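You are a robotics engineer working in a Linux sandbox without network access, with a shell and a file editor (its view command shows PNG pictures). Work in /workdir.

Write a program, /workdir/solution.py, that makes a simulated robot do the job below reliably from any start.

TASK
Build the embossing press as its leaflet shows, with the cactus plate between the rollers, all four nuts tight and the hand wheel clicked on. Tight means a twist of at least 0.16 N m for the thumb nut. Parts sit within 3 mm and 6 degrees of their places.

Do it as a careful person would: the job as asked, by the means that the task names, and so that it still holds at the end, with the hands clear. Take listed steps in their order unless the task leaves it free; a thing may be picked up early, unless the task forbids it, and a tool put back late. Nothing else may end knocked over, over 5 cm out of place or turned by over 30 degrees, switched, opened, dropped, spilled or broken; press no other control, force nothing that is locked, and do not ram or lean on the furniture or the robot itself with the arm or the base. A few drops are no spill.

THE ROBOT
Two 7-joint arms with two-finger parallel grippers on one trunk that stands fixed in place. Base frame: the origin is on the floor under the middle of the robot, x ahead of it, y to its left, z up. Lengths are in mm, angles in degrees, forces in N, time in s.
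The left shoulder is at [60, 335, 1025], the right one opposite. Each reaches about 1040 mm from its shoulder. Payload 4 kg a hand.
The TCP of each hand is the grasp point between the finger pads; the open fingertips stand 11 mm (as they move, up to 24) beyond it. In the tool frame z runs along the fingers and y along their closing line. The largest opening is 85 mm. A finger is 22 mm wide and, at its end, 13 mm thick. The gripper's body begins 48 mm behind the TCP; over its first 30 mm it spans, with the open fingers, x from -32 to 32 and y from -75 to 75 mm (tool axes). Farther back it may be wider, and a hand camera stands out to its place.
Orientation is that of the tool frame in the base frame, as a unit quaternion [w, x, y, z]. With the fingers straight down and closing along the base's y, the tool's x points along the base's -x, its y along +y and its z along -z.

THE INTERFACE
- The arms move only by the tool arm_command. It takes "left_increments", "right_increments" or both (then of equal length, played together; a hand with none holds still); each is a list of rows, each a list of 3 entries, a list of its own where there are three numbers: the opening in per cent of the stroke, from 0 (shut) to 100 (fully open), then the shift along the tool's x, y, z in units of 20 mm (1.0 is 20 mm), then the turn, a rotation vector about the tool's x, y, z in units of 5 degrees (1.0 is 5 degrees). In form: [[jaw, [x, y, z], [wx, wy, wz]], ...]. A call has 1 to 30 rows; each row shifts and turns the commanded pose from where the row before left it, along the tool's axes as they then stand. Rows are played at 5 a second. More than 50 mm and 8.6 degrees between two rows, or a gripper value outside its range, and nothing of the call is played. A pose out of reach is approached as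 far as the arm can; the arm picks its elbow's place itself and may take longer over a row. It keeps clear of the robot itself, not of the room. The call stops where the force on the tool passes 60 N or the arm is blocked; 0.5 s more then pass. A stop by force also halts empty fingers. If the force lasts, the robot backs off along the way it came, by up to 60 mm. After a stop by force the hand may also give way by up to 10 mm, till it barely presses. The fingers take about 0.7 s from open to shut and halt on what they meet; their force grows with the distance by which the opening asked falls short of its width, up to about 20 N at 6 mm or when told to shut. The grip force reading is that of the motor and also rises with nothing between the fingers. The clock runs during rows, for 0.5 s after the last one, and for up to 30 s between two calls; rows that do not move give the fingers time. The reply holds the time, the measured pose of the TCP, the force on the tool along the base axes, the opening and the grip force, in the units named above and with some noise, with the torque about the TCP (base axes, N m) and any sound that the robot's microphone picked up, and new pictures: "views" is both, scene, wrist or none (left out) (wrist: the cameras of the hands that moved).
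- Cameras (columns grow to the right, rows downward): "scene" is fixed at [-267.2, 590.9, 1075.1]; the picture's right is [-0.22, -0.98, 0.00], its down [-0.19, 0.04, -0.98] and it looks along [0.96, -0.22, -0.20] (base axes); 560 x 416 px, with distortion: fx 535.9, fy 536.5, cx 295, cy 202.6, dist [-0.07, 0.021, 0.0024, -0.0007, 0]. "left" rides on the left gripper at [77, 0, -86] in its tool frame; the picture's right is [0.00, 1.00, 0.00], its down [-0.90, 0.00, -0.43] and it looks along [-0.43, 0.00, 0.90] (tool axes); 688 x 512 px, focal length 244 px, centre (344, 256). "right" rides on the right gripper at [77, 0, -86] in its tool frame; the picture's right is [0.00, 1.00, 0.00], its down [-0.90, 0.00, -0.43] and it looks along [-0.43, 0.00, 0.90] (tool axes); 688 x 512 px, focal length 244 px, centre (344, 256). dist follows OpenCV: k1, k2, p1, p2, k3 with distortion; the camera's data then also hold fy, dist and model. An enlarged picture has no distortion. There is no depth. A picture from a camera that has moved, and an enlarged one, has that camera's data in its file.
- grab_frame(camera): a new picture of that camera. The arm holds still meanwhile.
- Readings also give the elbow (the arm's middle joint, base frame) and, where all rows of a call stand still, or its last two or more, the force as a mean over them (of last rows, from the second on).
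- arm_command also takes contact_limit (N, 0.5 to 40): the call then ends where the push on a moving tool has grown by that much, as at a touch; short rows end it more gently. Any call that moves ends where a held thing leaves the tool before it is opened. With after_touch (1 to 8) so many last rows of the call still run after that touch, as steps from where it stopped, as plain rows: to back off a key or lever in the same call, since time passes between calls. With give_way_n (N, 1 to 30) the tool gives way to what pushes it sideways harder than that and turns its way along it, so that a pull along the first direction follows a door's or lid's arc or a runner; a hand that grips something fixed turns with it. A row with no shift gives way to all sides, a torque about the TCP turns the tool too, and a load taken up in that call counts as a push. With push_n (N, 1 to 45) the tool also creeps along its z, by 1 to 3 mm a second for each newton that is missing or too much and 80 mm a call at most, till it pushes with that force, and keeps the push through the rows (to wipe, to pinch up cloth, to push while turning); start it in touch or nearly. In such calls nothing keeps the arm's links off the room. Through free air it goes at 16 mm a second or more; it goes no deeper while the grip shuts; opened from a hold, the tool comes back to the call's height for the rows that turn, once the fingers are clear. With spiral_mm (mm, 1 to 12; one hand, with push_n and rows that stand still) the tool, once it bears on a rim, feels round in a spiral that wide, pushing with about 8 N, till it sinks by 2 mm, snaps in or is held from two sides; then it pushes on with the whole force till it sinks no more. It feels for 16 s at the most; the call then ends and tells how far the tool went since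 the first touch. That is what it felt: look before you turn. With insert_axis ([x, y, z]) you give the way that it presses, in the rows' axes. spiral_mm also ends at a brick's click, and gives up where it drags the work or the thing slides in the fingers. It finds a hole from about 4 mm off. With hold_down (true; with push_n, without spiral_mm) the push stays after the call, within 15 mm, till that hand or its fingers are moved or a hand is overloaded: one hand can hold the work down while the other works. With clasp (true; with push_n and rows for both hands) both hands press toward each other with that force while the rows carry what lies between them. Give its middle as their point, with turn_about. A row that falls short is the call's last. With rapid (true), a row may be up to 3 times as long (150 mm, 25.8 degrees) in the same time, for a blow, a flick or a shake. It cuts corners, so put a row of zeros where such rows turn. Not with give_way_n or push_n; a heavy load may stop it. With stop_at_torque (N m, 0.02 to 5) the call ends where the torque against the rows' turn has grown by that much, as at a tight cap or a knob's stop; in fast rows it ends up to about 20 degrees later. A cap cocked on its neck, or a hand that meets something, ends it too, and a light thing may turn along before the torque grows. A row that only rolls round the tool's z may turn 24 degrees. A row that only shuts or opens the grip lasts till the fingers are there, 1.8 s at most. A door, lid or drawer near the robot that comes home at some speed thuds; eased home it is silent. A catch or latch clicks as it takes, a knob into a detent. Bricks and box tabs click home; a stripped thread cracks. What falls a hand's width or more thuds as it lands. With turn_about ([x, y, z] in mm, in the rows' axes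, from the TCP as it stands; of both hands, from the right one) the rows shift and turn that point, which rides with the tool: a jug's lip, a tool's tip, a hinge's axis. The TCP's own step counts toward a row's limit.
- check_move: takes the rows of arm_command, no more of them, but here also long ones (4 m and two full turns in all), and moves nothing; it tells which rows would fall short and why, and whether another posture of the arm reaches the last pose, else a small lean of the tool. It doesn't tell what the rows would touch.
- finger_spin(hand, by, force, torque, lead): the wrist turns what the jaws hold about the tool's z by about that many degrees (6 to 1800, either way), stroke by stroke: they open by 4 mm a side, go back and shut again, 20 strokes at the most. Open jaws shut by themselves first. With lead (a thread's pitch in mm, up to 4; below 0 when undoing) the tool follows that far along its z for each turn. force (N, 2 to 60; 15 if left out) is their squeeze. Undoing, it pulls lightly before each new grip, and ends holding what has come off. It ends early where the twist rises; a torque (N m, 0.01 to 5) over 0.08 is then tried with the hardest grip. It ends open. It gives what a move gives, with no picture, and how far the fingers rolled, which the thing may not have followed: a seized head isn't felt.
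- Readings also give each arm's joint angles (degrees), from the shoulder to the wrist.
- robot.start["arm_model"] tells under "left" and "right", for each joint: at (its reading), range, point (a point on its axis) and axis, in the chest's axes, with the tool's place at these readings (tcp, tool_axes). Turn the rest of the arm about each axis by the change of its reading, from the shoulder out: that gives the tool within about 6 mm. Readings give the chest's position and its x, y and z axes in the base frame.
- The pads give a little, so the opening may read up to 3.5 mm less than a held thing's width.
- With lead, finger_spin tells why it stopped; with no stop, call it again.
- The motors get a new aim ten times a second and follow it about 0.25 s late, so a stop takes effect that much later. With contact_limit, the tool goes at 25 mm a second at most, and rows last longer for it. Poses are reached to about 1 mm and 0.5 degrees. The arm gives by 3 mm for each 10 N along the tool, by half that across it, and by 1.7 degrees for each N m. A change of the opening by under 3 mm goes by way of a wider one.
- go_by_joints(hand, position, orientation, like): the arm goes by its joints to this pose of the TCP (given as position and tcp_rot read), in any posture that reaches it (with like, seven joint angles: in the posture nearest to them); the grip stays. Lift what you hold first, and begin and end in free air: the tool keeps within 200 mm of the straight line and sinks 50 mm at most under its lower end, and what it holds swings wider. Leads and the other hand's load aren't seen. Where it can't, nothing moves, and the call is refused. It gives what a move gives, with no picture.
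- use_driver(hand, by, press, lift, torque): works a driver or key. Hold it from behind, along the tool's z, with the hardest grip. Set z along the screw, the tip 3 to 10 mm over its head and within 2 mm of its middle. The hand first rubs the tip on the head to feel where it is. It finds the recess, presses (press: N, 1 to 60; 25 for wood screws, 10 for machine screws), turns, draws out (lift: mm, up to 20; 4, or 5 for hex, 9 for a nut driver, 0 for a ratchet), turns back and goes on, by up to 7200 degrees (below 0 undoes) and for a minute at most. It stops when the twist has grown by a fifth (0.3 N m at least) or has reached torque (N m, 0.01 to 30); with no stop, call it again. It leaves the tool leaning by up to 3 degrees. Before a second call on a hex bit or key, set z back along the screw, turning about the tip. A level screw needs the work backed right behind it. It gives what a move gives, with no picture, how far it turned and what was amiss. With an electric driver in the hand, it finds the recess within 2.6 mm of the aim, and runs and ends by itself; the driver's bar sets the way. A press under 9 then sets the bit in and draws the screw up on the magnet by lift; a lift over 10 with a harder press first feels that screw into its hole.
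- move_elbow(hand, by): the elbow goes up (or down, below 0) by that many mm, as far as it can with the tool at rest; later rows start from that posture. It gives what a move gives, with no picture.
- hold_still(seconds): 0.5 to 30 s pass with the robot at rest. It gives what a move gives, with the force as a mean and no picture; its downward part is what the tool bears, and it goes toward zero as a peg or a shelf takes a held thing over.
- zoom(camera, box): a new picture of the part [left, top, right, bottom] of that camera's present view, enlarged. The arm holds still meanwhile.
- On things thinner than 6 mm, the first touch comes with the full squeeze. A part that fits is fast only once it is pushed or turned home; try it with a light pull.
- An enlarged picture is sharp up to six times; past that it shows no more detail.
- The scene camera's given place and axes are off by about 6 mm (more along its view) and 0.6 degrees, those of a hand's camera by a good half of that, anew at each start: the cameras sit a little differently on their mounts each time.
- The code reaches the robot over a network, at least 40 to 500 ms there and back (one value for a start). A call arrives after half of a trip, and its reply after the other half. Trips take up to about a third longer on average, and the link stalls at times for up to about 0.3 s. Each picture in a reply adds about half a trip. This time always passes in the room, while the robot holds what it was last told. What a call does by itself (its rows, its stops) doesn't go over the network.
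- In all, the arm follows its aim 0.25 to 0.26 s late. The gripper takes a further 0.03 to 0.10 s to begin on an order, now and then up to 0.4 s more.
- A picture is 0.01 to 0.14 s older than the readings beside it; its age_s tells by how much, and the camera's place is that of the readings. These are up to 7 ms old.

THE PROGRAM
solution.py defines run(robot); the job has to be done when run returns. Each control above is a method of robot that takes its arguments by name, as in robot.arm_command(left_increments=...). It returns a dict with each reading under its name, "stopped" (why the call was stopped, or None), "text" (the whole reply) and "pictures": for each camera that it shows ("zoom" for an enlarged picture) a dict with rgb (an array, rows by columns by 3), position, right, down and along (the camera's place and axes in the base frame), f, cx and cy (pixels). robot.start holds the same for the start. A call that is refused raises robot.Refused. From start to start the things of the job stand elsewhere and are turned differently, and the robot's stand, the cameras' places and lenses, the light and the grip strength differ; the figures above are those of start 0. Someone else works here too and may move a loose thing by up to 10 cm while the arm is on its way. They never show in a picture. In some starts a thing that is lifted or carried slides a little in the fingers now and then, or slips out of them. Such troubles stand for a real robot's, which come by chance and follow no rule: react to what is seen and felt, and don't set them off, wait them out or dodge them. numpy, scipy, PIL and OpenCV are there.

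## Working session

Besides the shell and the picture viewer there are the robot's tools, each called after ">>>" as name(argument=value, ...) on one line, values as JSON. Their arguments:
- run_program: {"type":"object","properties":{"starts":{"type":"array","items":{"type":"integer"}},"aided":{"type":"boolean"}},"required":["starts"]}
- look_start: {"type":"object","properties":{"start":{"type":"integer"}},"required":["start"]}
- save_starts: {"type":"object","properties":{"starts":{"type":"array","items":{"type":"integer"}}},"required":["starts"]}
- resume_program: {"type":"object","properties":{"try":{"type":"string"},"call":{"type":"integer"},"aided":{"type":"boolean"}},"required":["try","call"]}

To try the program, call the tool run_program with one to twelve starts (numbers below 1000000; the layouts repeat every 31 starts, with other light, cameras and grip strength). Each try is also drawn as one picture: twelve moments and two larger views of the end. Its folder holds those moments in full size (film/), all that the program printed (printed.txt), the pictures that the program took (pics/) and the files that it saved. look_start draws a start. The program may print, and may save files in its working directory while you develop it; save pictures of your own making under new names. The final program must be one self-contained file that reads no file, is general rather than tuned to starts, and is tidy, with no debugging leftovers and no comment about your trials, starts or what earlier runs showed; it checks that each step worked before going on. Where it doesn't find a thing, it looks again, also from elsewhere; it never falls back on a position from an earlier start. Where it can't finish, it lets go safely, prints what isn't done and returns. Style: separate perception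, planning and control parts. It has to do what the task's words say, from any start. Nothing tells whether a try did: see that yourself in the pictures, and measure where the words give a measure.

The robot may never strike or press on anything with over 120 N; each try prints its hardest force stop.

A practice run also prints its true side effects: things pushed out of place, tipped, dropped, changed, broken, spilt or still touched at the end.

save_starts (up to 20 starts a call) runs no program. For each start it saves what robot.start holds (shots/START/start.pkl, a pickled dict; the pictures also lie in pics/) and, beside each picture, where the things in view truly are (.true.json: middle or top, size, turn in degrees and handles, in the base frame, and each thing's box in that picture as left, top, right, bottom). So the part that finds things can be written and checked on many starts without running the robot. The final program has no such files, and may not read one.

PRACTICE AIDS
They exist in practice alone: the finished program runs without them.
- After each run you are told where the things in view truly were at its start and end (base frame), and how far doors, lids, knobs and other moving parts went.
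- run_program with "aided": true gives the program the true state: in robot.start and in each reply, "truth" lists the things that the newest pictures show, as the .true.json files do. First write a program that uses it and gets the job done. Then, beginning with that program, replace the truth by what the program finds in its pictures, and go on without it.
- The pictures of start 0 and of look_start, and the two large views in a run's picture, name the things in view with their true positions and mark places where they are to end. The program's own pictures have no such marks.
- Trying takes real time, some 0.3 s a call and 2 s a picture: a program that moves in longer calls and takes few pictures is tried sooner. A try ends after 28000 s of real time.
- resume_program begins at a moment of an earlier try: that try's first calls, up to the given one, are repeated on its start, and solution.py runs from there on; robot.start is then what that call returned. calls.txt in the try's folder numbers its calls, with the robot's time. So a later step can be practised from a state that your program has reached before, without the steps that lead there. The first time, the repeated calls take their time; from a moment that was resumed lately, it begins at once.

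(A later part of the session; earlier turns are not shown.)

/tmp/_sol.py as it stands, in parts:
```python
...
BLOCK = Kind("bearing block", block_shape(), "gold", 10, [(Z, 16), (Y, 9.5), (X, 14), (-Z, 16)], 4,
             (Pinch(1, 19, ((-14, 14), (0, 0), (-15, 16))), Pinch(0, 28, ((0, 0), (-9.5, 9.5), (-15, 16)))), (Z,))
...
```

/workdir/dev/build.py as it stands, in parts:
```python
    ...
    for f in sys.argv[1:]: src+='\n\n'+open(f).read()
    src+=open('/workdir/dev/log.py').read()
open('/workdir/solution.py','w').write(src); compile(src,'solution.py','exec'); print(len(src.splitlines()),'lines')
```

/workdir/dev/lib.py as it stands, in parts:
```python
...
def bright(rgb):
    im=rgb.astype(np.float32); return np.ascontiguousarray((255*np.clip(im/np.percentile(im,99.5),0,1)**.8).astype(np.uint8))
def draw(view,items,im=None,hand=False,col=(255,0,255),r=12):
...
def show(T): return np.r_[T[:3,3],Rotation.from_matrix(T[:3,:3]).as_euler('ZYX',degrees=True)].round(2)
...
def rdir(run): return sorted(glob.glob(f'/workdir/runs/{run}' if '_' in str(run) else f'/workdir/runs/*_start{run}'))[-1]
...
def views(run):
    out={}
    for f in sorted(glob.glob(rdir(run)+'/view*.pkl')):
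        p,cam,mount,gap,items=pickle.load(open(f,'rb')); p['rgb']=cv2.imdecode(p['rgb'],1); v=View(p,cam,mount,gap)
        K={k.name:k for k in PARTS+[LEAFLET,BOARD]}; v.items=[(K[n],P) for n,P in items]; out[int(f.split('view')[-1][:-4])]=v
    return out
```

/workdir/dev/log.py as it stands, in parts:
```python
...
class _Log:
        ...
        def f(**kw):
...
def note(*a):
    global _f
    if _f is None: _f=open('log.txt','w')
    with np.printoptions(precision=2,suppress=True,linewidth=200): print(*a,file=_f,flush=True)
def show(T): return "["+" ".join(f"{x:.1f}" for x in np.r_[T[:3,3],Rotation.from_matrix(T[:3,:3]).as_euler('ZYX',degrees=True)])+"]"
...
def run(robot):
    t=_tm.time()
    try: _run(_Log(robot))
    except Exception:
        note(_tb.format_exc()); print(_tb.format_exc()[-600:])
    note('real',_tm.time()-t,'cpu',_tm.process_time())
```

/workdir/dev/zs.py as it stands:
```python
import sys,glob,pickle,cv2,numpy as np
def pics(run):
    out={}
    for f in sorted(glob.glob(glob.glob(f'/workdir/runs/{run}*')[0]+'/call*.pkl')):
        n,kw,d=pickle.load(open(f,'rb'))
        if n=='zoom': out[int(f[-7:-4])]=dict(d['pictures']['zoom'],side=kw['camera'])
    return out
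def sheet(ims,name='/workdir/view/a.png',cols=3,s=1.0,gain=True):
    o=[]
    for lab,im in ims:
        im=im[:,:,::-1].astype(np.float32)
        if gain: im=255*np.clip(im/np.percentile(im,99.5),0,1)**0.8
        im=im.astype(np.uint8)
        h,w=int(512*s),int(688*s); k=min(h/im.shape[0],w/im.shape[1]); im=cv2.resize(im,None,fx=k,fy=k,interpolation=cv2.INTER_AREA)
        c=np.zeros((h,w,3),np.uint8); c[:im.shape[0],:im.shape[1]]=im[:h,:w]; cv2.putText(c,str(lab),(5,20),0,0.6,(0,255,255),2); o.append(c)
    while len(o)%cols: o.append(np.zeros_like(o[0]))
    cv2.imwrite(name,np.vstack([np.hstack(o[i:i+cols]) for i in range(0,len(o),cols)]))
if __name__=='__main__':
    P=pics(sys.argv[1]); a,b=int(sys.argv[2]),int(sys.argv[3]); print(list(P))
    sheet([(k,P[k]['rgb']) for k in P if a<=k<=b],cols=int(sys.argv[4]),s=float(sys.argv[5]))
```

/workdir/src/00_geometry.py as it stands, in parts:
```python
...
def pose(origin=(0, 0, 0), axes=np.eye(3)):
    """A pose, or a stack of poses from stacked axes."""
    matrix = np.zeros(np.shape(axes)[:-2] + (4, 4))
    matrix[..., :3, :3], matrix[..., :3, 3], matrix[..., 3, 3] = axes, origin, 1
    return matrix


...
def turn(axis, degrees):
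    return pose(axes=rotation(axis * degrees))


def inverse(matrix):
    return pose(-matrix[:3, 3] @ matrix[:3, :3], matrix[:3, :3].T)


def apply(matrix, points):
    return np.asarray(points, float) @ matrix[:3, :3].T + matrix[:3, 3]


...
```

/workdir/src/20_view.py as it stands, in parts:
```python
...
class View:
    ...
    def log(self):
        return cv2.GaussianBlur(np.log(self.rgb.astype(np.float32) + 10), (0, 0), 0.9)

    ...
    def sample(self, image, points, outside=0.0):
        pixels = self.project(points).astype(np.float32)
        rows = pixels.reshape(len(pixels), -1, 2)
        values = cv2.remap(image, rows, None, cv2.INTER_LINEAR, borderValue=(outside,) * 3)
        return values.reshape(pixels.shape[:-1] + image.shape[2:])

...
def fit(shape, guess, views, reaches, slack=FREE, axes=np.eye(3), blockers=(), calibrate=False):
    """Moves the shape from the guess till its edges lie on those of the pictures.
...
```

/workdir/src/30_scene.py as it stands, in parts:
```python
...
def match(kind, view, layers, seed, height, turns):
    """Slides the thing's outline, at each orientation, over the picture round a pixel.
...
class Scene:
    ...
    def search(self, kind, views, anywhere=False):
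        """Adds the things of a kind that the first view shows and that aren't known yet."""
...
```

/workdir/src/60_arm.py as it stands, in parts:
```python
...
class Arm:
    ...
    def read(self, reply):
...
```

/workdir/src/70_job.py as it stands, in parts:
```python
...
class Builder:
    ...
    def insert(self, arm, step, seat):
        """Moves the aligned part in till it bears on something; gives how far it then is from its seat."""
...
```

>>> run_program(starts=[11,18,0,23], aided=true)

```text
start 11: the program ran to its end; ended at 766 s after 292 calls; force stops 0; side effects: none; picture: runs/016_start11/film.png
truly, at the start (base frame, mm): brass bearing block middle [564.0, 299.0, 756.0], turned 95.0 degrees; brass bearing block middle [624.0, 213.0, 756.0], turned -88.0 degrees; brass bearing block middle [759.0, 189.0, 756.0], turned 28.0 degrees; brass bearing block middle [684.0, 204.0, 756.0], turned -153.0 degrees; steel roller middle [431.0, 485.0, 761.0], turned -56.0 degrees; black roller middle [402.0, 545.0, 761.0], turned -56.0 degrees; cactus embossing plate middle [653.0, 454.0, 759.0], turned -49.0 degrees; feed table middle [525.0, 744.0, 743.0], turned -14.0 degrees; yellow cap bar middle [926.0, 278.0, 745.0], turned 137.0 degrees; feed table middle [755.0, 337.0, 759.0], turned -49.0 degrees; yellow cap bar middle [542.0, 800.0, 745.0], turned -20.0 degrees; thumb nut middle [430.0, 715.0, 747.0], turned 51.0 degrees; thumb nut middle [472.0, 628.0, 747.0], turned 38.0 degrees; thumb nut middle [476.0, 763.0, 747.0], turned 39.0 degrees; thumb nut middle [484.0, 694.0, 747.0], turned 30.0 degrees; red hand wheel middle [835.0, 211.0, 771.0], turned -47.0 degrees
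truly, at the end (base frame, mm): brass bearing block middle [619.0, 406.0, 766.0], turned 135.0 degrees; brass bearing block middle [562.0, 349.0, 766.0], turned -45.0 degrees; brass bearing block middle [562.0, 349.0, 799.0], turned -45.0 degrees; brass bearing block middle [619.0, 406.0, 799.0], turned 135.0 degrees; steel roller middle [584.0, 371.0, 777.0], turned -45.0 degrees; black roller middle [591.0, 378.0, 809.0], turned -45.0 degrees; cactus embossing plate middle [590.0, 378.0, 793.0], turned -45.0 degrees; feed table middle [631.0, 338.0, 787.0], turned -45.0 degrees; yellow cap bar middle [926.0, 278.0, 745.0], turned 137.0 degrees; feed table middle [550.0, 419.0, 787.0], turned -46.0 degrees; yellow cap bar middle [619.0, 406.0, 820.0], turned 136.0 degrees; thumb nut middle [430.0, 715.0, 747.0], turned 51.0 degrees; thumb nut middle [472.0, 628.0, 747.0], turned 38.0 degrees; thumb nut middle [476.0, 763.0, 747.0], turned 39.0 degrees; thumb nut middle [484.0, 694.0, 747.0], turned 30.0 degrees; red hand wheel middle [835.0, 211.0, 771.0], turned -47.0 degrees
front cap bar: the cap bar can't be taken hold of
front cap bar: the cap bar can't be taken hold of
front cap bar: the cap bar can't be taken hold of
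front cap bar: the cap bar can't be taken hold of
front cap bar: the cap bar can't be taken hold of
front cap bar: the cap bar can't be taken hold of
front cap bar: the cap bar can't be taken hold of
Traceback (most recent call last):
  File "solution.py", line 2126, in run
    try: _run(_Log(robot))
         ~~~~^^^^^^^^^^^^^
  File "solution.py", line 2083, in run
    Builder(robot).build()
    ~~~~~~~~~~~~~~~~~~~~^^
  File "solution.py", line 2079, in build
    raise Trouble(step.name)
<run_path>.Trouble: front cap bar

start 18: the program ran to its end; ended at 555 s after 263 calls; force stops 0; side effects: none; picture: runs/016_start18/film.png
truly, at the start (base frame, mm): brass bearing block middle [741.0, 130.0, 756.0], turned -102.0 degrees; brass bearing block middle [597.0, 251.0, 756.0], turned 29.0 degrees; brass bearing block middle [555.0, 294.0, 756.0], turned -80.0 degrees; brass bearing block middle [698.0, 243.0, 756.0], turned 33.0 degrees; steel roller middle [457.0, 514.0, 761.0], turned -39.0 degrees; black roller middle [412.0, 563.0, 761.0], turned -39.0 degrees; cactus embossing plate middle [672.0, 459.0, 759.0], turned -45.0 degrees; feed table middle [478.0, 371.0, 749.0], turned -76.0 degrees; yellow cap bar middle [726.0, 190.0, 745.0], turned -142.0 degrees; feed table middle [781.0, 350.0, 759.0], turned -45.0 degrees; yellow cap bar middle [351.0, 589.0, 745.0], turned 45.0 degrees; thumb nut middle [495.0, 612.0, 747.0], turned 54.0 degrees; thumb nut middle [451.0, 692.0, 747.0], turned 119.0 degrees; thumb nut middle [612.0, 770.0, 747.0], turned -124.0 degrees; thumb nut middle [525.0, 722.0, 747.0], turned -63.0 degrees; red hand wheel middle [855.0, 203.0, 771.0], turned -80.0 degrees
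truly, at the end (base frame, mm): brass bearing block middle [563.0, 350.0, 799.0], turned -44.0 degrees; brass bearing block middle [619.0, 406.0, 766.0], turned -45.0 degrees; brass bearing block middle [563.0, 350.0, 766.0], turned -45.0 degrees; brass bearing block middle [619.0, 406.0, 799.0], turned -45.0 degrees; steel roller middle [584.0, 372.0, 777.0], turned -45.0 degrees; black roller middle [412.0, 563.0, 761.0], turned -39.0 degrees; cactus embossing plate middle [672.0, 459.0, 759.0], turned -45.0 degrees; feed table middle [632.0, 338.0, 787.0], turned 135.0 degrees; yellow cap bar middle [726.0, 190.0, 745.0], turned -142.0 degrees; feed table middle [550.0, 419.0, 787.0], turned -45.0 degrees; yellow cap bar middle [351.0, 589.0, 745.0], turned 45.0 degrees; thumb nut middle [495.0, 612.0, 747.0], turned 54.0 degrees; thumb nut middle [451.0, 692.0, 747.0], turned 119.0 degrees; thumb nut middle [612.0, 770.0, 747.0], turned -124.0 degrees; thumb nut middle [525.0, 722.0, 747.0], turned -63.0 degrees; red hand wheel middle [855.0, 203.0, 771.0], turned -80.0 degrees
lower back block: the bearing block doesn't go in
cactus plate: the cactus plate is no longer where it was
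cactus plate: the cactus plate is no longer where it was
cactus plate: the cactus plate is no longer where it was
cactus plate: the cactus plate is no longer where it was
cactus plate: the cactus plate is no longer where it was
cactus plate: the cactus plate is no longer where it was
cactus plate: the cactus plate is no longer where it was
Traceback (most recent call last):
  File "solution.py", line 2126, in run
    try: _run(_Log(robot))
         ~~~~^^^^^^^^^^^^^
  File "solution.py", line 2083, in run
    Builder(robot).build()
    ~~~~~~~~~~~~~~~~~~~~^^
  File "solution.py", line 2079, in build
    raise Trouble(step.name)
<run_path>.Trouble: cactus plate

start 0: the program ran to its end; ended at 668 s after 232 calls; force stops 0; side effects: none; picture: runs/016_start0/film.png
truly, at the start (base frame, mm): brass bearing block middle [429.0, 345.0, 756.0], turned -129.0 degrees; brass bearing block middle [578.0, 229.0, 756.0], turned -50.0 degrees; brass bearing block middle [886.0, 174.0, 756.0], turned 93.0 degrees; brass bearing block middle [721.0, 81.0, 756.0], turned 48.0 degrees; steel roller middle [393.0, 401.0, 761.0], turned -45.0 degrees; black roller middle [353.0, 455.0, 761.0], turned -45.0 degrees; cactus embossing plate middle [635.0, 418.0, 759.0], turned -45.0 degrees; feed table middle [426.0, 563.0, 749.0], turned 159.0 degrees; yellow cap bar middle [688.0, 209.0, 745.0], turned -99.0 degrees; feed table middle [767.0, 185.0, 743.0], turned 140.0 degrees; yellow cap bar middle [386.0, 553.0, 745.0], turned -21.0 degrees; thumb nut middle [601.0, 636.0, 747.0], turned 35.0 degrees; thumb nut middle [465.0, 479.0, 747.0], turned 15.0 degrees; thumb nut middle [448.0, 649.0, 747.0], turned 29.0 degrees; thumb nut middle [531.0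, 610.0, 747.0], turned 72.0 degrees; red hand wheel middle [817.0, 242.0, 771.0], turned -45.0 degrees
truly, at the end (base frame, mm): brass bearing block middle [583.0, 372.0, 766.0], turned 135.0 degrees; brass bearing block middle [526.0, 315.0, 766.0], turned -45.0 degrees; brass bearing block middle [527.0, 314.0, 799.0], turned 135.0 degrees; brass bearing block middle [583.0, 371.0, 799.0], turned -45.0 degrees; steel roller middle [547.0, 336.0, 777.0], turned -45.0 degrees; black roller middle [353.0, 455.0, 761.0], turned -45.0 degrees; cactus embossing plate middle [635.0, 418.0, 759.0], turned -45.0 degrees; feed table middle [596.0, 302.0, 787.0], turned 135.0 degrees; yellow cap bar middle [688.0, 209.0, 745.0], turned -99.0 degrees; feed table middle [512.0, 383.0, 790.0], turned 127.0 degrees; yellow cap bar middle [386.0, 553.0, 745.0], turned -21.0 degrees; thumb nut middle [601.0, 636.0, 747.0], turned 35.0 degrees; thumb nut middle [465.0, 479.0, 747.0], turned 15.0 degrees; thumb nut middle [448.0, 649.0, 747.0], turned 29.0 degrees; thumb nut middle [531.0, 610.0, 747.0], turned 72.0 degrees; red hand wheel middle [817.0, 242.0, 771.0], turned -45.0 degrees
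left feed table: the feed table has left the hand
left feed table: the feed table can't be taken hold of
left feed table: the feed table can't be taken hold of
left feed table: the feed table can't be taken hold of
left feed table: the feed table can't be taken hold of
left feed table: the feed table can't be taken hold of
left feed table: the feed table can't be taken hold of
Traceback (most recent call last):
  File "solution.py", line 2126, in run
    try: _run(_Log(robot))
         ~~~~^^^^^^^^^^^^^
  File "solution.py", line 2083, in run
    Builder(robot).build()
    ~~~~~~~~~~~~~~~~~~~~^^
  File "solution.py", line 2079, in build
    raise Trouble(step.name)
<run_path>.Trouble: left feed table

start 23: the program ran to its end; ended at 667 s after 266 calls; force stops 0; side effects: none; picture: runs/016_start23/film.png
truly, at the start (base frame, mm): brass bearing block middle [531.0, 308.0, 756.0], turned -156.0 degrees; brass bearing block middle [814.0, 217.0, 756.0], turned 149.0 degrees; brass bearing block middle [877.0, 210.0, 756.0], turned 39.0 degrees; brass bearing block middle [725.0, 128.0, 756.0], turned 175.0 degrees; steel roller middle [428.0, 483.0, 761.0], turned -50.0 degrees; black roller middle [393.0, 540.0, 761.0], turned -50.0 degrees; cactus embossing plate middle [599.0, 480.0, 759.0], turned -46.0 degrees; feed table middle [486.0, 376.0, 750.0], turned -171.0 degrees; yellow cap bar middle [673.0, 226.0, 745.0], turned -45.0 degrees; feed table middle [701.0, 256.0, 749.0], turned -127.0 degrees; yellow cap bar middle [555.0, 802.0, 745.0], turned 50.0 degrees; thumb nut middle [576.0, 752.0, 747.0], turned 40.0 degrees; thumb nut middle [587.0, 635.0, 747.0], turned -87.0 degrees; thumb nut middle [618.0, 779.0, 747.0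], turned 28.0 degrees; thumb nut middle [665.0, 713.0, 747.0], turned 36.0 degrees; red hand wheel middle [792.0, 313.0, 771.0], turned -35.0 degrees
truly, at the end (base frame, mm): brass bearing block middle [619.0, 406.0, 766.0], turned 135.0 degrees; brass bearing block middle [619.0, 407.0, 799.0], turned 135.0 degrees; brass bearing block middle [562.0, 349.0, 799.0], turned -45.0 degrees; brass bearing block middle [562.0, 349.0, 766.0], turned 135.0 degrees; steel roller middle [584.0, 371.0, 777.0], turned -45.0 degrees; black roller middle [393.0, 540.0, 761.0], turned -50.0 degrees; cactus embossing plate middle [616.0, 430.0, 781.0], turned -39.0 degrees; feed table middle [631.0, 337.0, 787.0], turned -45.0 degrees; yellow cap bar middle [673.0, 226.0, 745.0], turned -45.0 degrees; feed table middle [531.0, 409.0, 776.0], turned 135.0 degrees; yellow cap bar middle [555.0, 802.0, 745.0], turned 50.0 degrees; thumb nut middle [576.0, 752.0, 747.0], turned 40.0 degrees; thumb nut middle [587.0, 635.0, 747.0], turned -87.0 degrees; thumb nut middle [618.0, 779.0, 747.0], turned 28.0 degrees; thumb nut middle [665.0, 713.0, 747.0], turned 36.0 degrees; red hand wheel middle [792.0, 313.0, 771.0], turned -35.0 degrees
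cactus plate: the left arm was stopped on its way
cactus plate: the cactus plate can't be taken hold of
cactus plate: the cactus plate can't be taken hold of
cactus plate: the cactus plate can't be taken hold of
cactus plate: the cactus plate can't be taken hold of
cactus plate: the cactus plate can't be taken hold of
cactus plate: the cactus plate can't be taken hold of
Traceback (most recent call last):
  File "solution.py", line 2126, in run
    try: _run(_Log(robot))
         ~~~~^^^^^^^^^^^^^
  File "solution.py", line 2083, in run
    Builder(robot).build()
    ~~~~~~~~~~~~~~~~~~~~^^
  File "solution.py", line 2079, in build
    raise Trouble(step.name)
<run_path>.Trouble: cactus plate
```

```bash
cd /workdir; cat > dev/s.py <<'E'
import sys,glob,re
run=sys.argv[1]; d=sorted(glob.glob(f'/workdir/runs/{run}' if '_' in run else f'/workdir/runs/*_start{run}'))[-1]
L=open(d+'/log.txt').read().split('\n'); pat=sys.argv[2] if len(sys.argv)>2 else None; lim=int(sys.argv[3]) if len(sys.argv)>3 else 60
on=pat is None; n=0; out=[]
for l in L:
    m=re.match(r'#(\d+) (\w+)',l)
    if m:
        n=int(m[1]); x=re.search(r' j6 [-\d.]+ (.+)$',l)
        if not x: continue
        t=x[1].replace('; the commanded pose is now the measured one','')
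        if re.fullmatch(r'stopped: contact.*|.*touch.*',t) and 'heard' not in t and 'left the' not in t and m[2]=='arm_command' and len(t)<120: continue
        l=f'{m[2]} {t}'
    if l.startswith('STEP') and pat: on=bool(re.search(pat,l))
    if not on or l.startswith(('   seed','   new','   review','route','press','Trace','  ')) and not l.startswith('   slid') or not l: continue
    l=re.sub(r'-?\d+\.\d{3,}',lambda m:f'{float(m[0]):.2f}',l).replace('-0.0 ','0 ').replace('.0 ',' ').replace('.0]',']')
    out.append(f'{n} {l}'[:230])
print('\n'.join(out[:lim]))
E
sed -i 's/^def run(robot):\n    t=_tm/&/' dev/log.py; python3 - <<'E'
s=open('/workdir/dev/log.py').read()
s=s.replace("note(_tb.format_exc()); print(_tb.format_exc()[-600:])","note(_tb.format_exc()); _bi.print(_tb.format_exc()[-150:])")
s=s.replace("print(*a,file=_f,flush=True)","_bi.print(*a,file=_f,flush=True)")+"def print(*a): note('PRINT',*a)\n"
open('/workdir/dev/log.py','w').write(s)
E
sed -i '/note("TROUBLE"/d' src/70_job.py
python3 dev/s.py 18 'lower back' 32; echo; python3 dev/s.py 18 plate 5; echo;  python3 dev/s.py 0 'left feed' 14; echo; python3 dev/s.py 23 'left feed|plate' 22
```

```text
21 STEP lower back block
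25 inspected [34.1 -84.7 16.1 -35.3 0 -0] 0.95
25 TRANSFER lower back block [-3.9 0 29.7 180 7.5 180] [37.3 -86.9 45.8 -35.3 7.5 180] [3.9 40 55.7 0 7.5 180] 35 35 19.42
28 hover [32.7 -85.2 16.2 -35.5 0 -0.5] 0.94 (1.53, 0.47)
33 in hand [0.2 0.2 -0.1 0.4 6.5 -0.1] 0.89 62
37 in hand [-0.1 0 -0.1 0 0.3 0.1] 0.85 62
39 arm_command stopped in row 10 (left hand): the force on the tool changed by as much as was asked; the commanded pose now lies on the row's line, as far along as the tool got
39 inserted 51.11 [-13.3 -1.2 -49.4 -0.2 0.5 -0.5] [-1.29  0.54 -3.7 ]
40 arm_command the left tool went since the first touch: [-1.7, 0.1, -2.2] | stopped in row 3 (left hand): it sank and bears again, or is held from two sides
40 spiralled 50.22 [-14.1 1 -48.2 -0.2 2.1 0.9] [ 0.35 -0.64 -1.2 ]
41 in hand [0.1 0 -0.1 -0.2 0.2 -0.1] 0.87 53
41 to go 49.89
43 in hand [-0.1 0 0.1 0.1 0 0.1] 0.85 62
45 arm_command stopped in row 10 (left hand): the force on the tool changed by as much as was asked; the commanded pose now lies on the row's line, as far along as the tool got
45 inserted 52.63 [-13.4 -0.2 -50.9 -0.1 -0.1 -0.1] [ 0.41  1.11 -3.51]
46 arm_command the left tool went since the first touch: [-1.2, 0.6, -6.7] | stopped in row 3 (left hand): it sank and bears again, or is held from two sides
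46 spiralled 46.24 [-13.6 0.6 -44.2 0.2 0.6 0.5] [-1.28 -0.58 -2.09]
47    slid [-0.5 0 0.5 -0.6 -4.3 0.3] 0.90 52 firm 0.80 52
47 in hand [0 0.1 -0.1 -0.2 0.5 0.3] 0.80 52
47 to go 46.07
49 in hand [-0.2 0 0.1 0.1 0.2 0.3] 0.84 62
51 arm_command stopped in row 11 (left hand): the force on the tool changed by as much as was asked; the commanded pose now lies on the row's line, as far along as the tool got
51 inserted 49.42 [-13.8 -0.2 -47.5 -0.2 0.2 -0.4] [-0.3   1.67 -4.31]
52 arm_command the left tool went since the first touch: [-0.7, 0.4, -5.9] | stopped in row 3 (left hand): it sank and bears again, or is held from two sides
52 spiralled 43.83 [-13.4 0.1 -41.8 -0.5 0.7 -0.1] [-0.42  0.14  0.3 ]
53 in hand [-0.2 0.1 0 -0.1 -2.9 0.1] 0.88 50
53 to go 43.73
54 TROUBLE the bearing block doesn't go in
58 in hand [-0.2 0 0.3 0.1 -0.3 0.1] 0.93 62
59 arm_command stopped in row 12 (left hand): the force on the tool changed by as much as was asked; the commanded pose now lies on the row's line, as far along as the tool got
66 inspected [93.7 -85.5 16.1 -106.1 0 0] 0.93
66 TRANSFER lower back block [0 0 27 180 0 180] [93.7 -85.5 43.1 73.9 0 180] [0 40 53 0 0 180] 35 35 7.96

218 STEP cactus plate
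222 plate balance -0.45 4521.34
222 inspected [-0.1 114.5 18.8 0.2 0.4 -0.6] 0.95
222 TRANSFER cactus plate [58 0 19.1 0 0 180] [58 114.9 37.5 0.2 0.4 179.4] [58 0 71.6 0 0 180] 68 68 52.13
225 hover [-0.4 114.4 18.1 -0.1 0.3 -0.4] 0.29 (0.78, 0.35)

187 STEP left feed table
191 inspected [260.3 37.4 2.9 -175 0 0.2] 0.84
191 TRANSFER left feed table [-33.5 0 -22.8 180 -22.5 0] [227 34.6 25.7 -174.9 22.5 -179.8] [-91.5 0 68.8 -180 22.5 -180] 63 70 81.64
193 hover [260.4 37.8 2.5 -174.8 -0.4 -0.3] 0.89 (0.55, 0.71)
198 in hand [1.1 0.3 1.1 0.1 0 0.1] 0.93 109
202 in hand [-0.4 0.1 -0.2 0 -0.2 -0] 0.93 107
204 arm_command stopped in row 9 (left hand): the force on the tool changed by as much as was asked; the commanded pose now lies on the row's line, as far along as the tool got
204 inserted 1.78 [1.2 1.5 -2.4 0.4 0.2 -0.2] [-2.16 -0.1   4.71]
204 TROUBLE the feed table has left the hand
212 inspected [-81.6 -14.2 3 178.2 0 -0] 0.52
212 TROUBLE the feed table can't be taken hold of
216 inspected [-81.6 -14.2 3 178.2 0 -0] 0.52
216 TROUBLE the feed table can't be taken hold of
220 inspected [-81.6 -14.2 3 178.2 0 -0] 0.52

172 STEP left feed table
176 inspected [163.7 -8.5 9.8 -81.5 -6.7 -1.3] 0.87
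176 TRANSFER left feed table [-2.4 0 -18.5 0 7.5 0] [164.1 -8.7 28.5 98.4 -0.8 -178.7] [-60.4 0 64.5 0 -7.5 180] 70 70 12.77
178 hover [164.3 -8.3 10.1 -81.6 -7.3 -1.1] 0.94 (0.72, 0.62)
183 in hand [-0.3 0.1 -0.1 -0.1 -0.7 0.1] 0.90 106
187 in hand [-0.2 0.1 0.2 0.1 0 0.1] 0.92 107
189 arm_command stopped in row 9 (left hand): the force on the tool changed by as much as was asked; the commanded pose now lies on the row's line, as far along as the tool got
189 inserted 1.99 [1.5 -0.4 -1.8 0.1 -0.1 0.2] [ 0.21 -0.21  0.7 ]
190 in hand [0 0 0 0 -0.1 0] 0.91 107
190 to go 1.98
194 SEATED left feed table [0.3 0.6 1 0.1 0.8 0.5] 0.89 127
194 STEP cactus plate
198 plate balance 0.53 4588.47
198 inspected [-65.2 77.9 19.1 -0.8 -0.1 0.5] 0.97
198 TRANSFER cactus plate [-58 0 19.1 0 0 180] [-123.2 78.5 38.1 -0.8 -0.1 -179.5] [-58 0 71.6 0 0 180] 68 68 45.10
200 hover [-64.9 78.3 19.4 -0.8 0.3 -0] 0.96 (0.55, 0.65)
205 in hand [-2.7 -0.3 -5.9 -0.3 5.3 0.2] 0.81 94
206 go_by_joints stopped (left hand): the held thing left the tool
206 TROUBLE the left arm was stopped on its way
246 plate balance 0.14 144.98
246 inspected [-17.2 29.5 3 -175.3 0 0] 0.69
246 TROUBLE the cactus plate can't be taken hold of
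```

```bash
cd /workdir; grep -h "^#20[1-6] " runs/016_start0/log.txt | cut -c1-170; grep -h "^#20[2-6] \|^route" runs/016_start23/log.txt | grep -A6 "^#202" | cut -c1-190; python3 dev/s.py 11 'plate|black|back cap' 24 | grep -v "stopped in row"; cat > /tmp/a.py <<'E'
import sys; sys.path.insert(0,'/workdir/dev')
from lib import *
ims=[]
for r,i in (('18',33),('18',41),('23',205),('0',202),('0',207),('11',None)):
    V=views(r)
    if i is None: i=[k for k in V if k>200][3]
    i=min(V,key=lambda k:abs(k-i)); ims.append((f'{r}:{i}',bright(V[i].rgb)))
sheet(ims,cols=3,s=.75,gain=False)
E
python3 /tmp/a.py
```

```text
#201 go_by_joints {'hand': 'left'} t=466.8 r2.1 c96 [489.7, 408.0, 822.3] F[-0.7, -0.2, -0.3] T[-0.02, 0.0, -0.03] gap 54.2 j7 -68.6 j6 31.0 
#202 zoom {} t=None r1.5 c96  
#203 arm_command {'left_increments': 1, 'contact_limit': 6} t=468.4 r1.9 c97 [491.5, 407.9, 823.6] F[-0.7, 0.4, -1.1] T[0.02, 0.0, 0.01] gap 54.2 j7 -68.8 j6 31.5 
#204 arm_command {'left_increments': 9, 'contact_limit': 6} t=471.4 r5.1 c97 [489.9, 410.3, 810.4] F[-1.6, 1.5, 4.7] T[-0.09, 0.02, -0.07] gap 21.6 j7 -65.9 j6 28.9 stopp
#205 arm_command {'left_increments': 2} t=473.2 r2.5 c97 [492.7, 404.9, 823.6] F[0.4, 0.0, -0.4] T[0.0, 0.02, 0.02] gap 69.6 j7 -69.0 j6 31.5 
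#206 arm_command {'left_increments': 2} t=474.6 r1.3 c97 [492.7, 404.9, 823.6] F[0.6, 0.0, 0.8] T[0.0, 0.0, -0.01] gap 84.9 j7 -69.0 j6 31.5 
#202 arm_command {'left_increments': 9, 'contact_limit': 6} t=388.9 r3.1 c72 [560.2, 521.2, 778.5] F[0.1, 0.5, -0.4] T[0.01, 0.01, -0.02] gap 68.0 j7 66.1 j6 46.1 
#203 arm_command {'left_increments': 2} t=390.3 r1.8 c72 [560.3, 521.2, 778.7] F[0.0, 0.2, 0.8] T[-0.01, -0.05, -0.03] gap 52.1 j7 66.1 j6 46.1 
#204 arm_command {'left_increments': 5} t=391.9 r4.1 c72 [558.0, 520.9, 808.5] F[0.3, -0.4, -2.6] T[0.25, 0.14, -0.03] gap 52.1 j7 65.7 j6 49.7 
#205 zoom {} t=None r1.9 c72  
route [-57.4 0.0 104.3 0.3 -5.3 179.8]
#206 go_by_joints {'hand': 'left'} t=393.6 r4.8 c72 [553.4, 426.1, 841.8] F[-0.5, -0.3, 0.2] T[0.06, 0.02, 0.01] gap 0.0 j7 61.4 j6 45.1 stopped (left hand): the held thing left the tool; th
route [-75.1 -1.2 255.7 7.2 6.4 -178.5]
183 STEP cactus plate
187 plate balance 0.48 4302.80
187 inspected [-10.5 96.3 19 -3.3 0.4 -0.7] 0.95
187 TRANSFER cactus plate [-58 0 19.1 0 0 180] [-68.3 99.9 38.6 -3.3 0.4 179.3] [-58 0 71.6 0 0 180] 68 68 45.25
190 hover [-11.1 96.5 19.4 -3.4 0.6 -0.8] 0.95 (0.69, 0.32)
195 in hand [0.5 1 0.5 1.1 -0.4 0.1] 0.96 86
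199 in hand [0.2 0 0.2 0 0 -0.1] 0.94 86
201 inserted 2.02 [0.1 1 -2 -0.3 0.3 -0.3] [ 0.85 -0.84 -0.01]
202 in hand [-0.8 -0.1 -0.6 0 -0.1 0.1] 0.90 89
202 to go 1.76
206 SEATED cactus plate [-1 0.2 -0.2 0.2 0.3 -0.2] 0.92 122
206 STEP black roller
210 inspected [-252.7 -17.4 21.1 -10.5 -30 -0.1] 0.79
210 TRANSFER black roller [0 0 -19.6 -90 0 0] [-252.7 -17.3 40.7 79.4 0.1 -180] [0 0 88.1 90 0 180] 42 42 1.08
212 hover [-252.5 -17.8 22.1 -9.6 -30 -1.8] 0.83 (1.04, 1.42)
217 in hand [0 -0.6 -1.9 0.2 0 0.4] 0.84 73
220 in hand [0 0 0 0 0 0.1] 0.81 73
222 inserted 0.53 [-0.1 -0.5 -0.5 -0.1 0 -0.4] [-0.37  0.35 -1.2 ]
223 in hand [0.2 -0.4 -0.4 -0.1 0 -0.1] 0.82 52
223 to go 0.94
227 SEATED black roller [0.3 0.1 -1.2 0.1 0 -1.5] 0.80 80
227 STEP back cap bar
```

View /workdir/view/a.png

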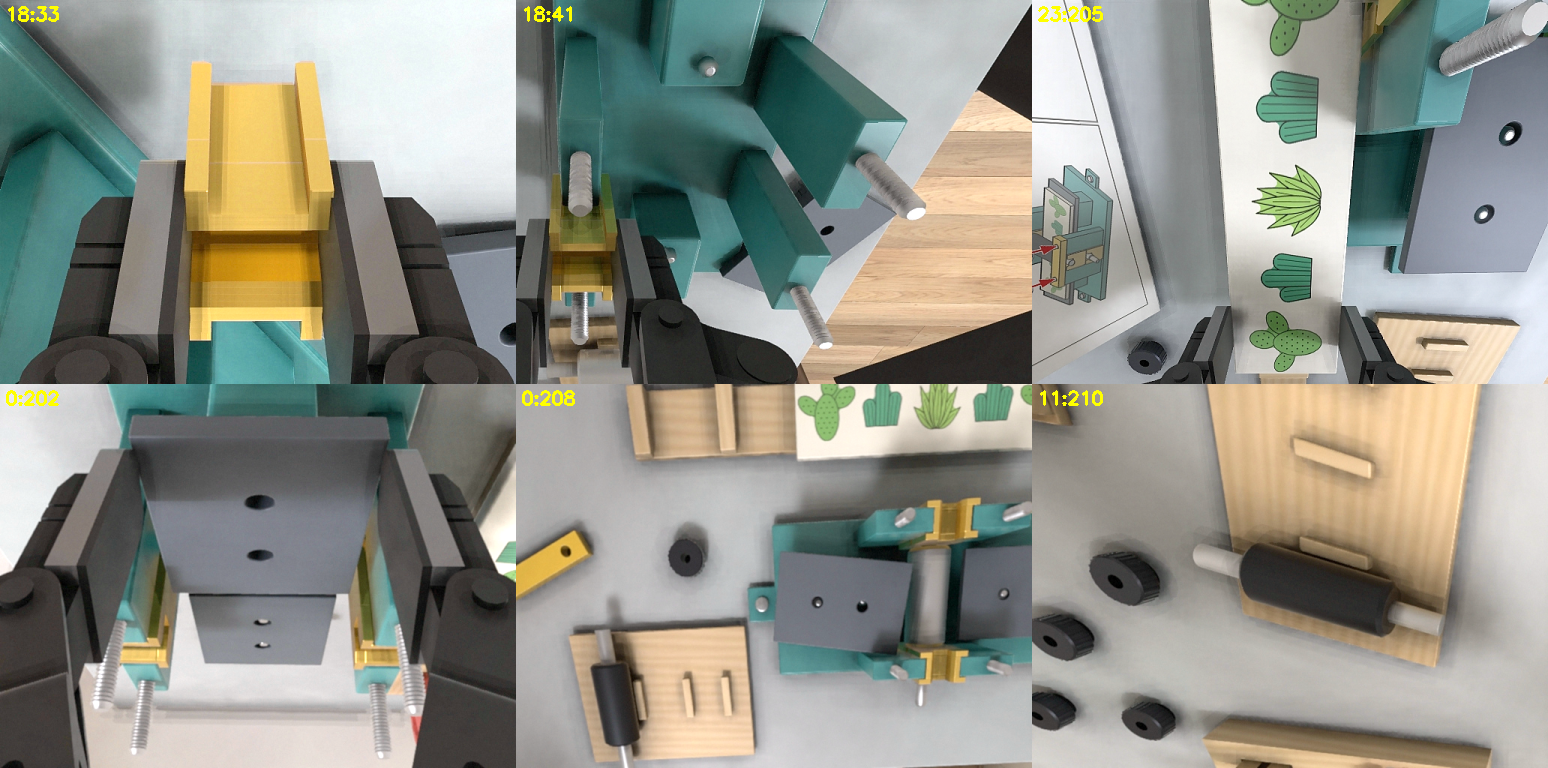

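```bash
cd /workdir; cat > /tmp/a.py <<'E'
import sys; sys.path.insert(0,'/workdir/dev')
from lib import *
import re,collections
W=collections.defaultdict(list)
for r in (11,18,0,23):
    step=None
    for l in open(rdir(r)+'/log.txt'):
        if l.startswith('STEP'): step=l.split()[-1] if 'roller' not in l else l.split()[1]
        m=re.search(r'go_by_joints.*F\[(.*?)\].*gap ([\d.]+)',l)
        if m and step and 10<float(m[2])<60: W[step].append(float(m[1].split(',')[2]))
print({k:(round(np.mean(v),2),len(v)) for k,v in W.items()})
ims=[]
for r,i in (('014_start18',31),('016_start18',33)):
    v=views(r)[i]; tool=v.pose@inverse(v.mount); hold=inverse(pose((-3.9,0,29.7),Rotation.from_euler('ZYX',[180,7.5,180],degrees=True).as_matrix()))
    for a in (-8,-4,0,4,8):
        g=tool@hold@turn(Y,a); f=fit(BLOCK.shape,g,[v],(2.5,1.5,1),(2.5,.6,1,1,1,1),tool[:3,:3]); print(r,a,show(inverse(tool@hold)@f.place),round(f.support,2),f.count)
        if a in (0,8): ims.append((f'{r} {a}',draw(v,[(BLOCK.shape,f.place)],r=30)[:420,130:560].copy()))
sheet(ims,cols=4,s=.9,gain=False)
E
python3 /tmp/a.py
```

```text
{'block': (np.float64(-1.04), 52), 'steel': (np.float64(-2.55), 8), 'table': (np.float64(-0.25), 24), 'plate': (np.float64(-0.77), 3), 'black': (np.float64(-2.65), 2), 'bar': (np.float64(-0.45), 2)}
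014_start18 -8 [ 0.84  0.06  1.26  0.89 -6.75  0.06] 0.81 66
014_start18 -4 [ 1.19  0.05  0.49  0.81 -1.42 -0.01] 0.88 63
014_start18 0 [0.81 0.02 0.54 0.74 0.24 0.  ] 0.91 63
014_start18 4 [ 1.11  0.05  0.06  0.88  5.85 -0.02] 0.88 61
014_start18 8 [ 0.71  0.04  0.21  0.89  7.11 -0.07] 0.89 61
016_start18 -8 [ 0.77  0.23  0.29  0.35 -3.37 -0.02] 0.82 64
016_start18 -4 [ 0.42  0.2   0.29  0.28 -1.58 -0.06] 0.87 62
016_start18 0 [ 0.01  0.19  0.38  0.27  0.08 -0.08] 0.89 62
016_start18 4 [ 0.36  0.21 -0.17  0.35  5.92 -0.1 ] 0.88 62
016_start18 8 [-0.06  0.19  0.    0.34  7.19 -0.19] 0.89 62
```

View /workdir/view/a.png

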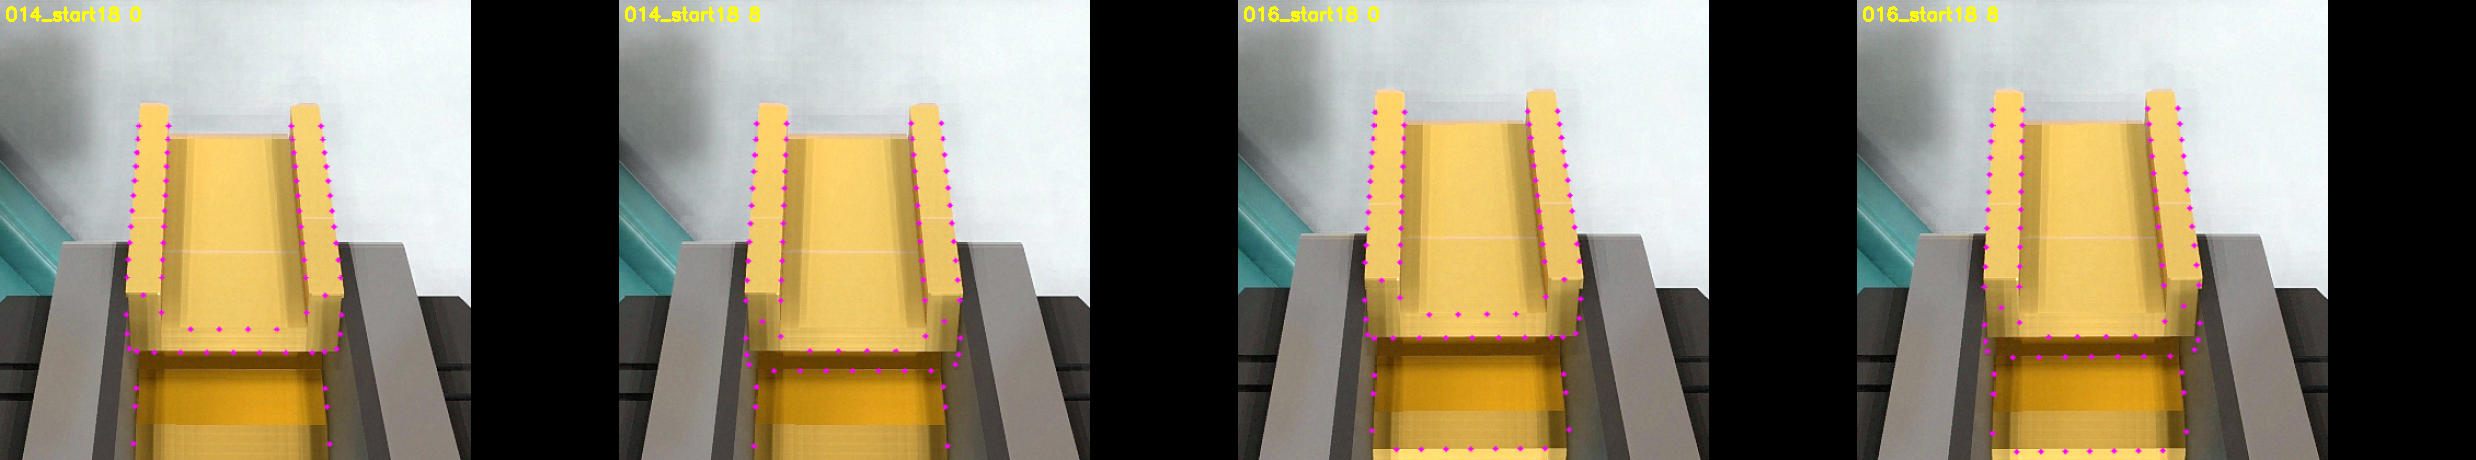

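```bash
cd /workdir; grep -h "^#19[3-9] \|^#20[01] " runs/016_start11/log.txt | grep -v zoom | sed 's/{.*}//' | cut -c1-120; cat > /tmp/a.py <<'E'
import sys; sys.path.insert(0,'/workdir/dev')
from lib import *
ims=[]
for r,i in (('014_start18',31),('016_start18',33)):
    v=views(r)[i]; tool=v.pose@inverse(v.mount); hold=inverse(pose((-3.9,0,29.7),Rotation.from_euler('ZYX',[180,7.5,180],degrees=True).as_matrix()))
    f=fit(BLOCK.shape,tool@hold,[v],(2.5,1.5,1),(2.5,.6,1,1,.1,1),tool[:3,:3]); P=f.place; e=apply(inverse(P),v.eye); sx=np.sign(e[0]); print(e)
    def onx(px,x):
        d=(np.r_[(np.array(px)-v.centre)/v.focal,1]@v.pose[:3,:3].T)@P[:3,:3]; return e+d*(x*sx-e[0])/d[0]
    for y,x in ((0,10),(8,14)):
        zs=np.arange(-20,17,.1); pts=apply(P,np.stack([zs*0+x*sx,zs*0+y,zs],1)); g=np.linalg.norm(np.gradient(v.sample(v.log,pts),axis=0),axis=1)
        print(x,y,[(round(float(zs[k]),1),round(float(g[k]),3)) for k in range(1,len(g)-1) if g[k]>g[k-1] and g[k]>=g[k+1] and g[k]>.012])
    ims.append((r,cv2.resize(bright(v.rgb)[60:512,220:480],None,fx=1.5,fy=1.5,interpolation=cv2.INTER_CUBIC)))
V=views('016_start11'); v=V[min(V,key=lambda k:abs(k-27))]; ims.append(('h',cv2.resize(bright(v.rgb)[30:482,114:574],None,fx=1.5,fy=1.5)))
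cv2.imwrite('view/a.png',np.hstack([i for _,i in ims])[...,::-1])
E
python3 /tmp/a.py
```

```text
#193 arm_command  t=390.8 r3.0 c62 [613.5, 495.6, 778.9] F[0.4, -0.6, 0.1] T[-0.01, 0.03, 0.0] gap 52.4 j7 65.2 j6 52.8 
#194 arm_command  t=392.8 r5.8 c62 [614.5, 496.2, 808.1] F[-0.1, -0.3, -0.8] T[0.01, 0.01, -0.02] gap 52.4 j7 65.1 j6 56
#196 go_by_joints  t=395.4 r5.5 c63 [613.0, 496.9, 893.8] F[0.5, -0.3, -0.8] T[0.01, 0.07, -0.03] gap 52.4 j7 65.1 j6 67
#197 go_by_joints  t=397.3 r5.1 c63 [549.4, 419.7, 895.0] F[-0.1, 0.3, -0.9] T[0.01, 0.02, 0.0] gap 52.4 j7 56.6 j6 56.4
#198 go_by_joints  t=398.6 r3.5 c63 [550.0, 419.9, 842.5] F[0.2, -0.4, -0.6] T[0.04, 0.01, 0.0] gap 52.4 j7 56.4 j6 49.0
#200 arm_command  t=400.2 r2.9 c63 [548.9, 419.1, 841.9] F[0.0, -0.7, -0.3] T[-0.01, -0.02, -0.02] gap 52.4 j7 56.0 j6 4
#201 arm_command  t=403.5 r9.5 c63 [549.3, 418.2, 812.5] F[0.0, -1.2, 0.0] T[0.02, 0.06, -0.04] gap 52.4 j7 55.9 j6 44.7
[-89.9   -2.38 103.72]
10 0 [(-18.9, 0.016), (-15.1, 0.068), (-14.3, 0.046), (5.0, 0.069), (5.5, 0.07), (9.2, 0.014), (10.4, 0.014), (15.8, 0.015), (16.7, 0.03)]
14 8 [(-15.1, 0.063), (-14.5, 0.056), (4.9, 0.058), (5.4, 0.053), (15.5, 0.015), (16.1, 0.133)]
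[-89.11  -3.06 103.62]
10 0 [(-18.7, 0.019), (-14.7, 0.06), (5.0, 0.065), (5.5, 0.061), (9.8, 0.012), (12.1, 0.012), (16.6, 0.013)]
14 8 [(-14.3, 0.066), (-6.5, 0.012), (4.9, 0.052), (5.4, 0.05), (15.5, 0.016), (16.1, 0.13)]
```

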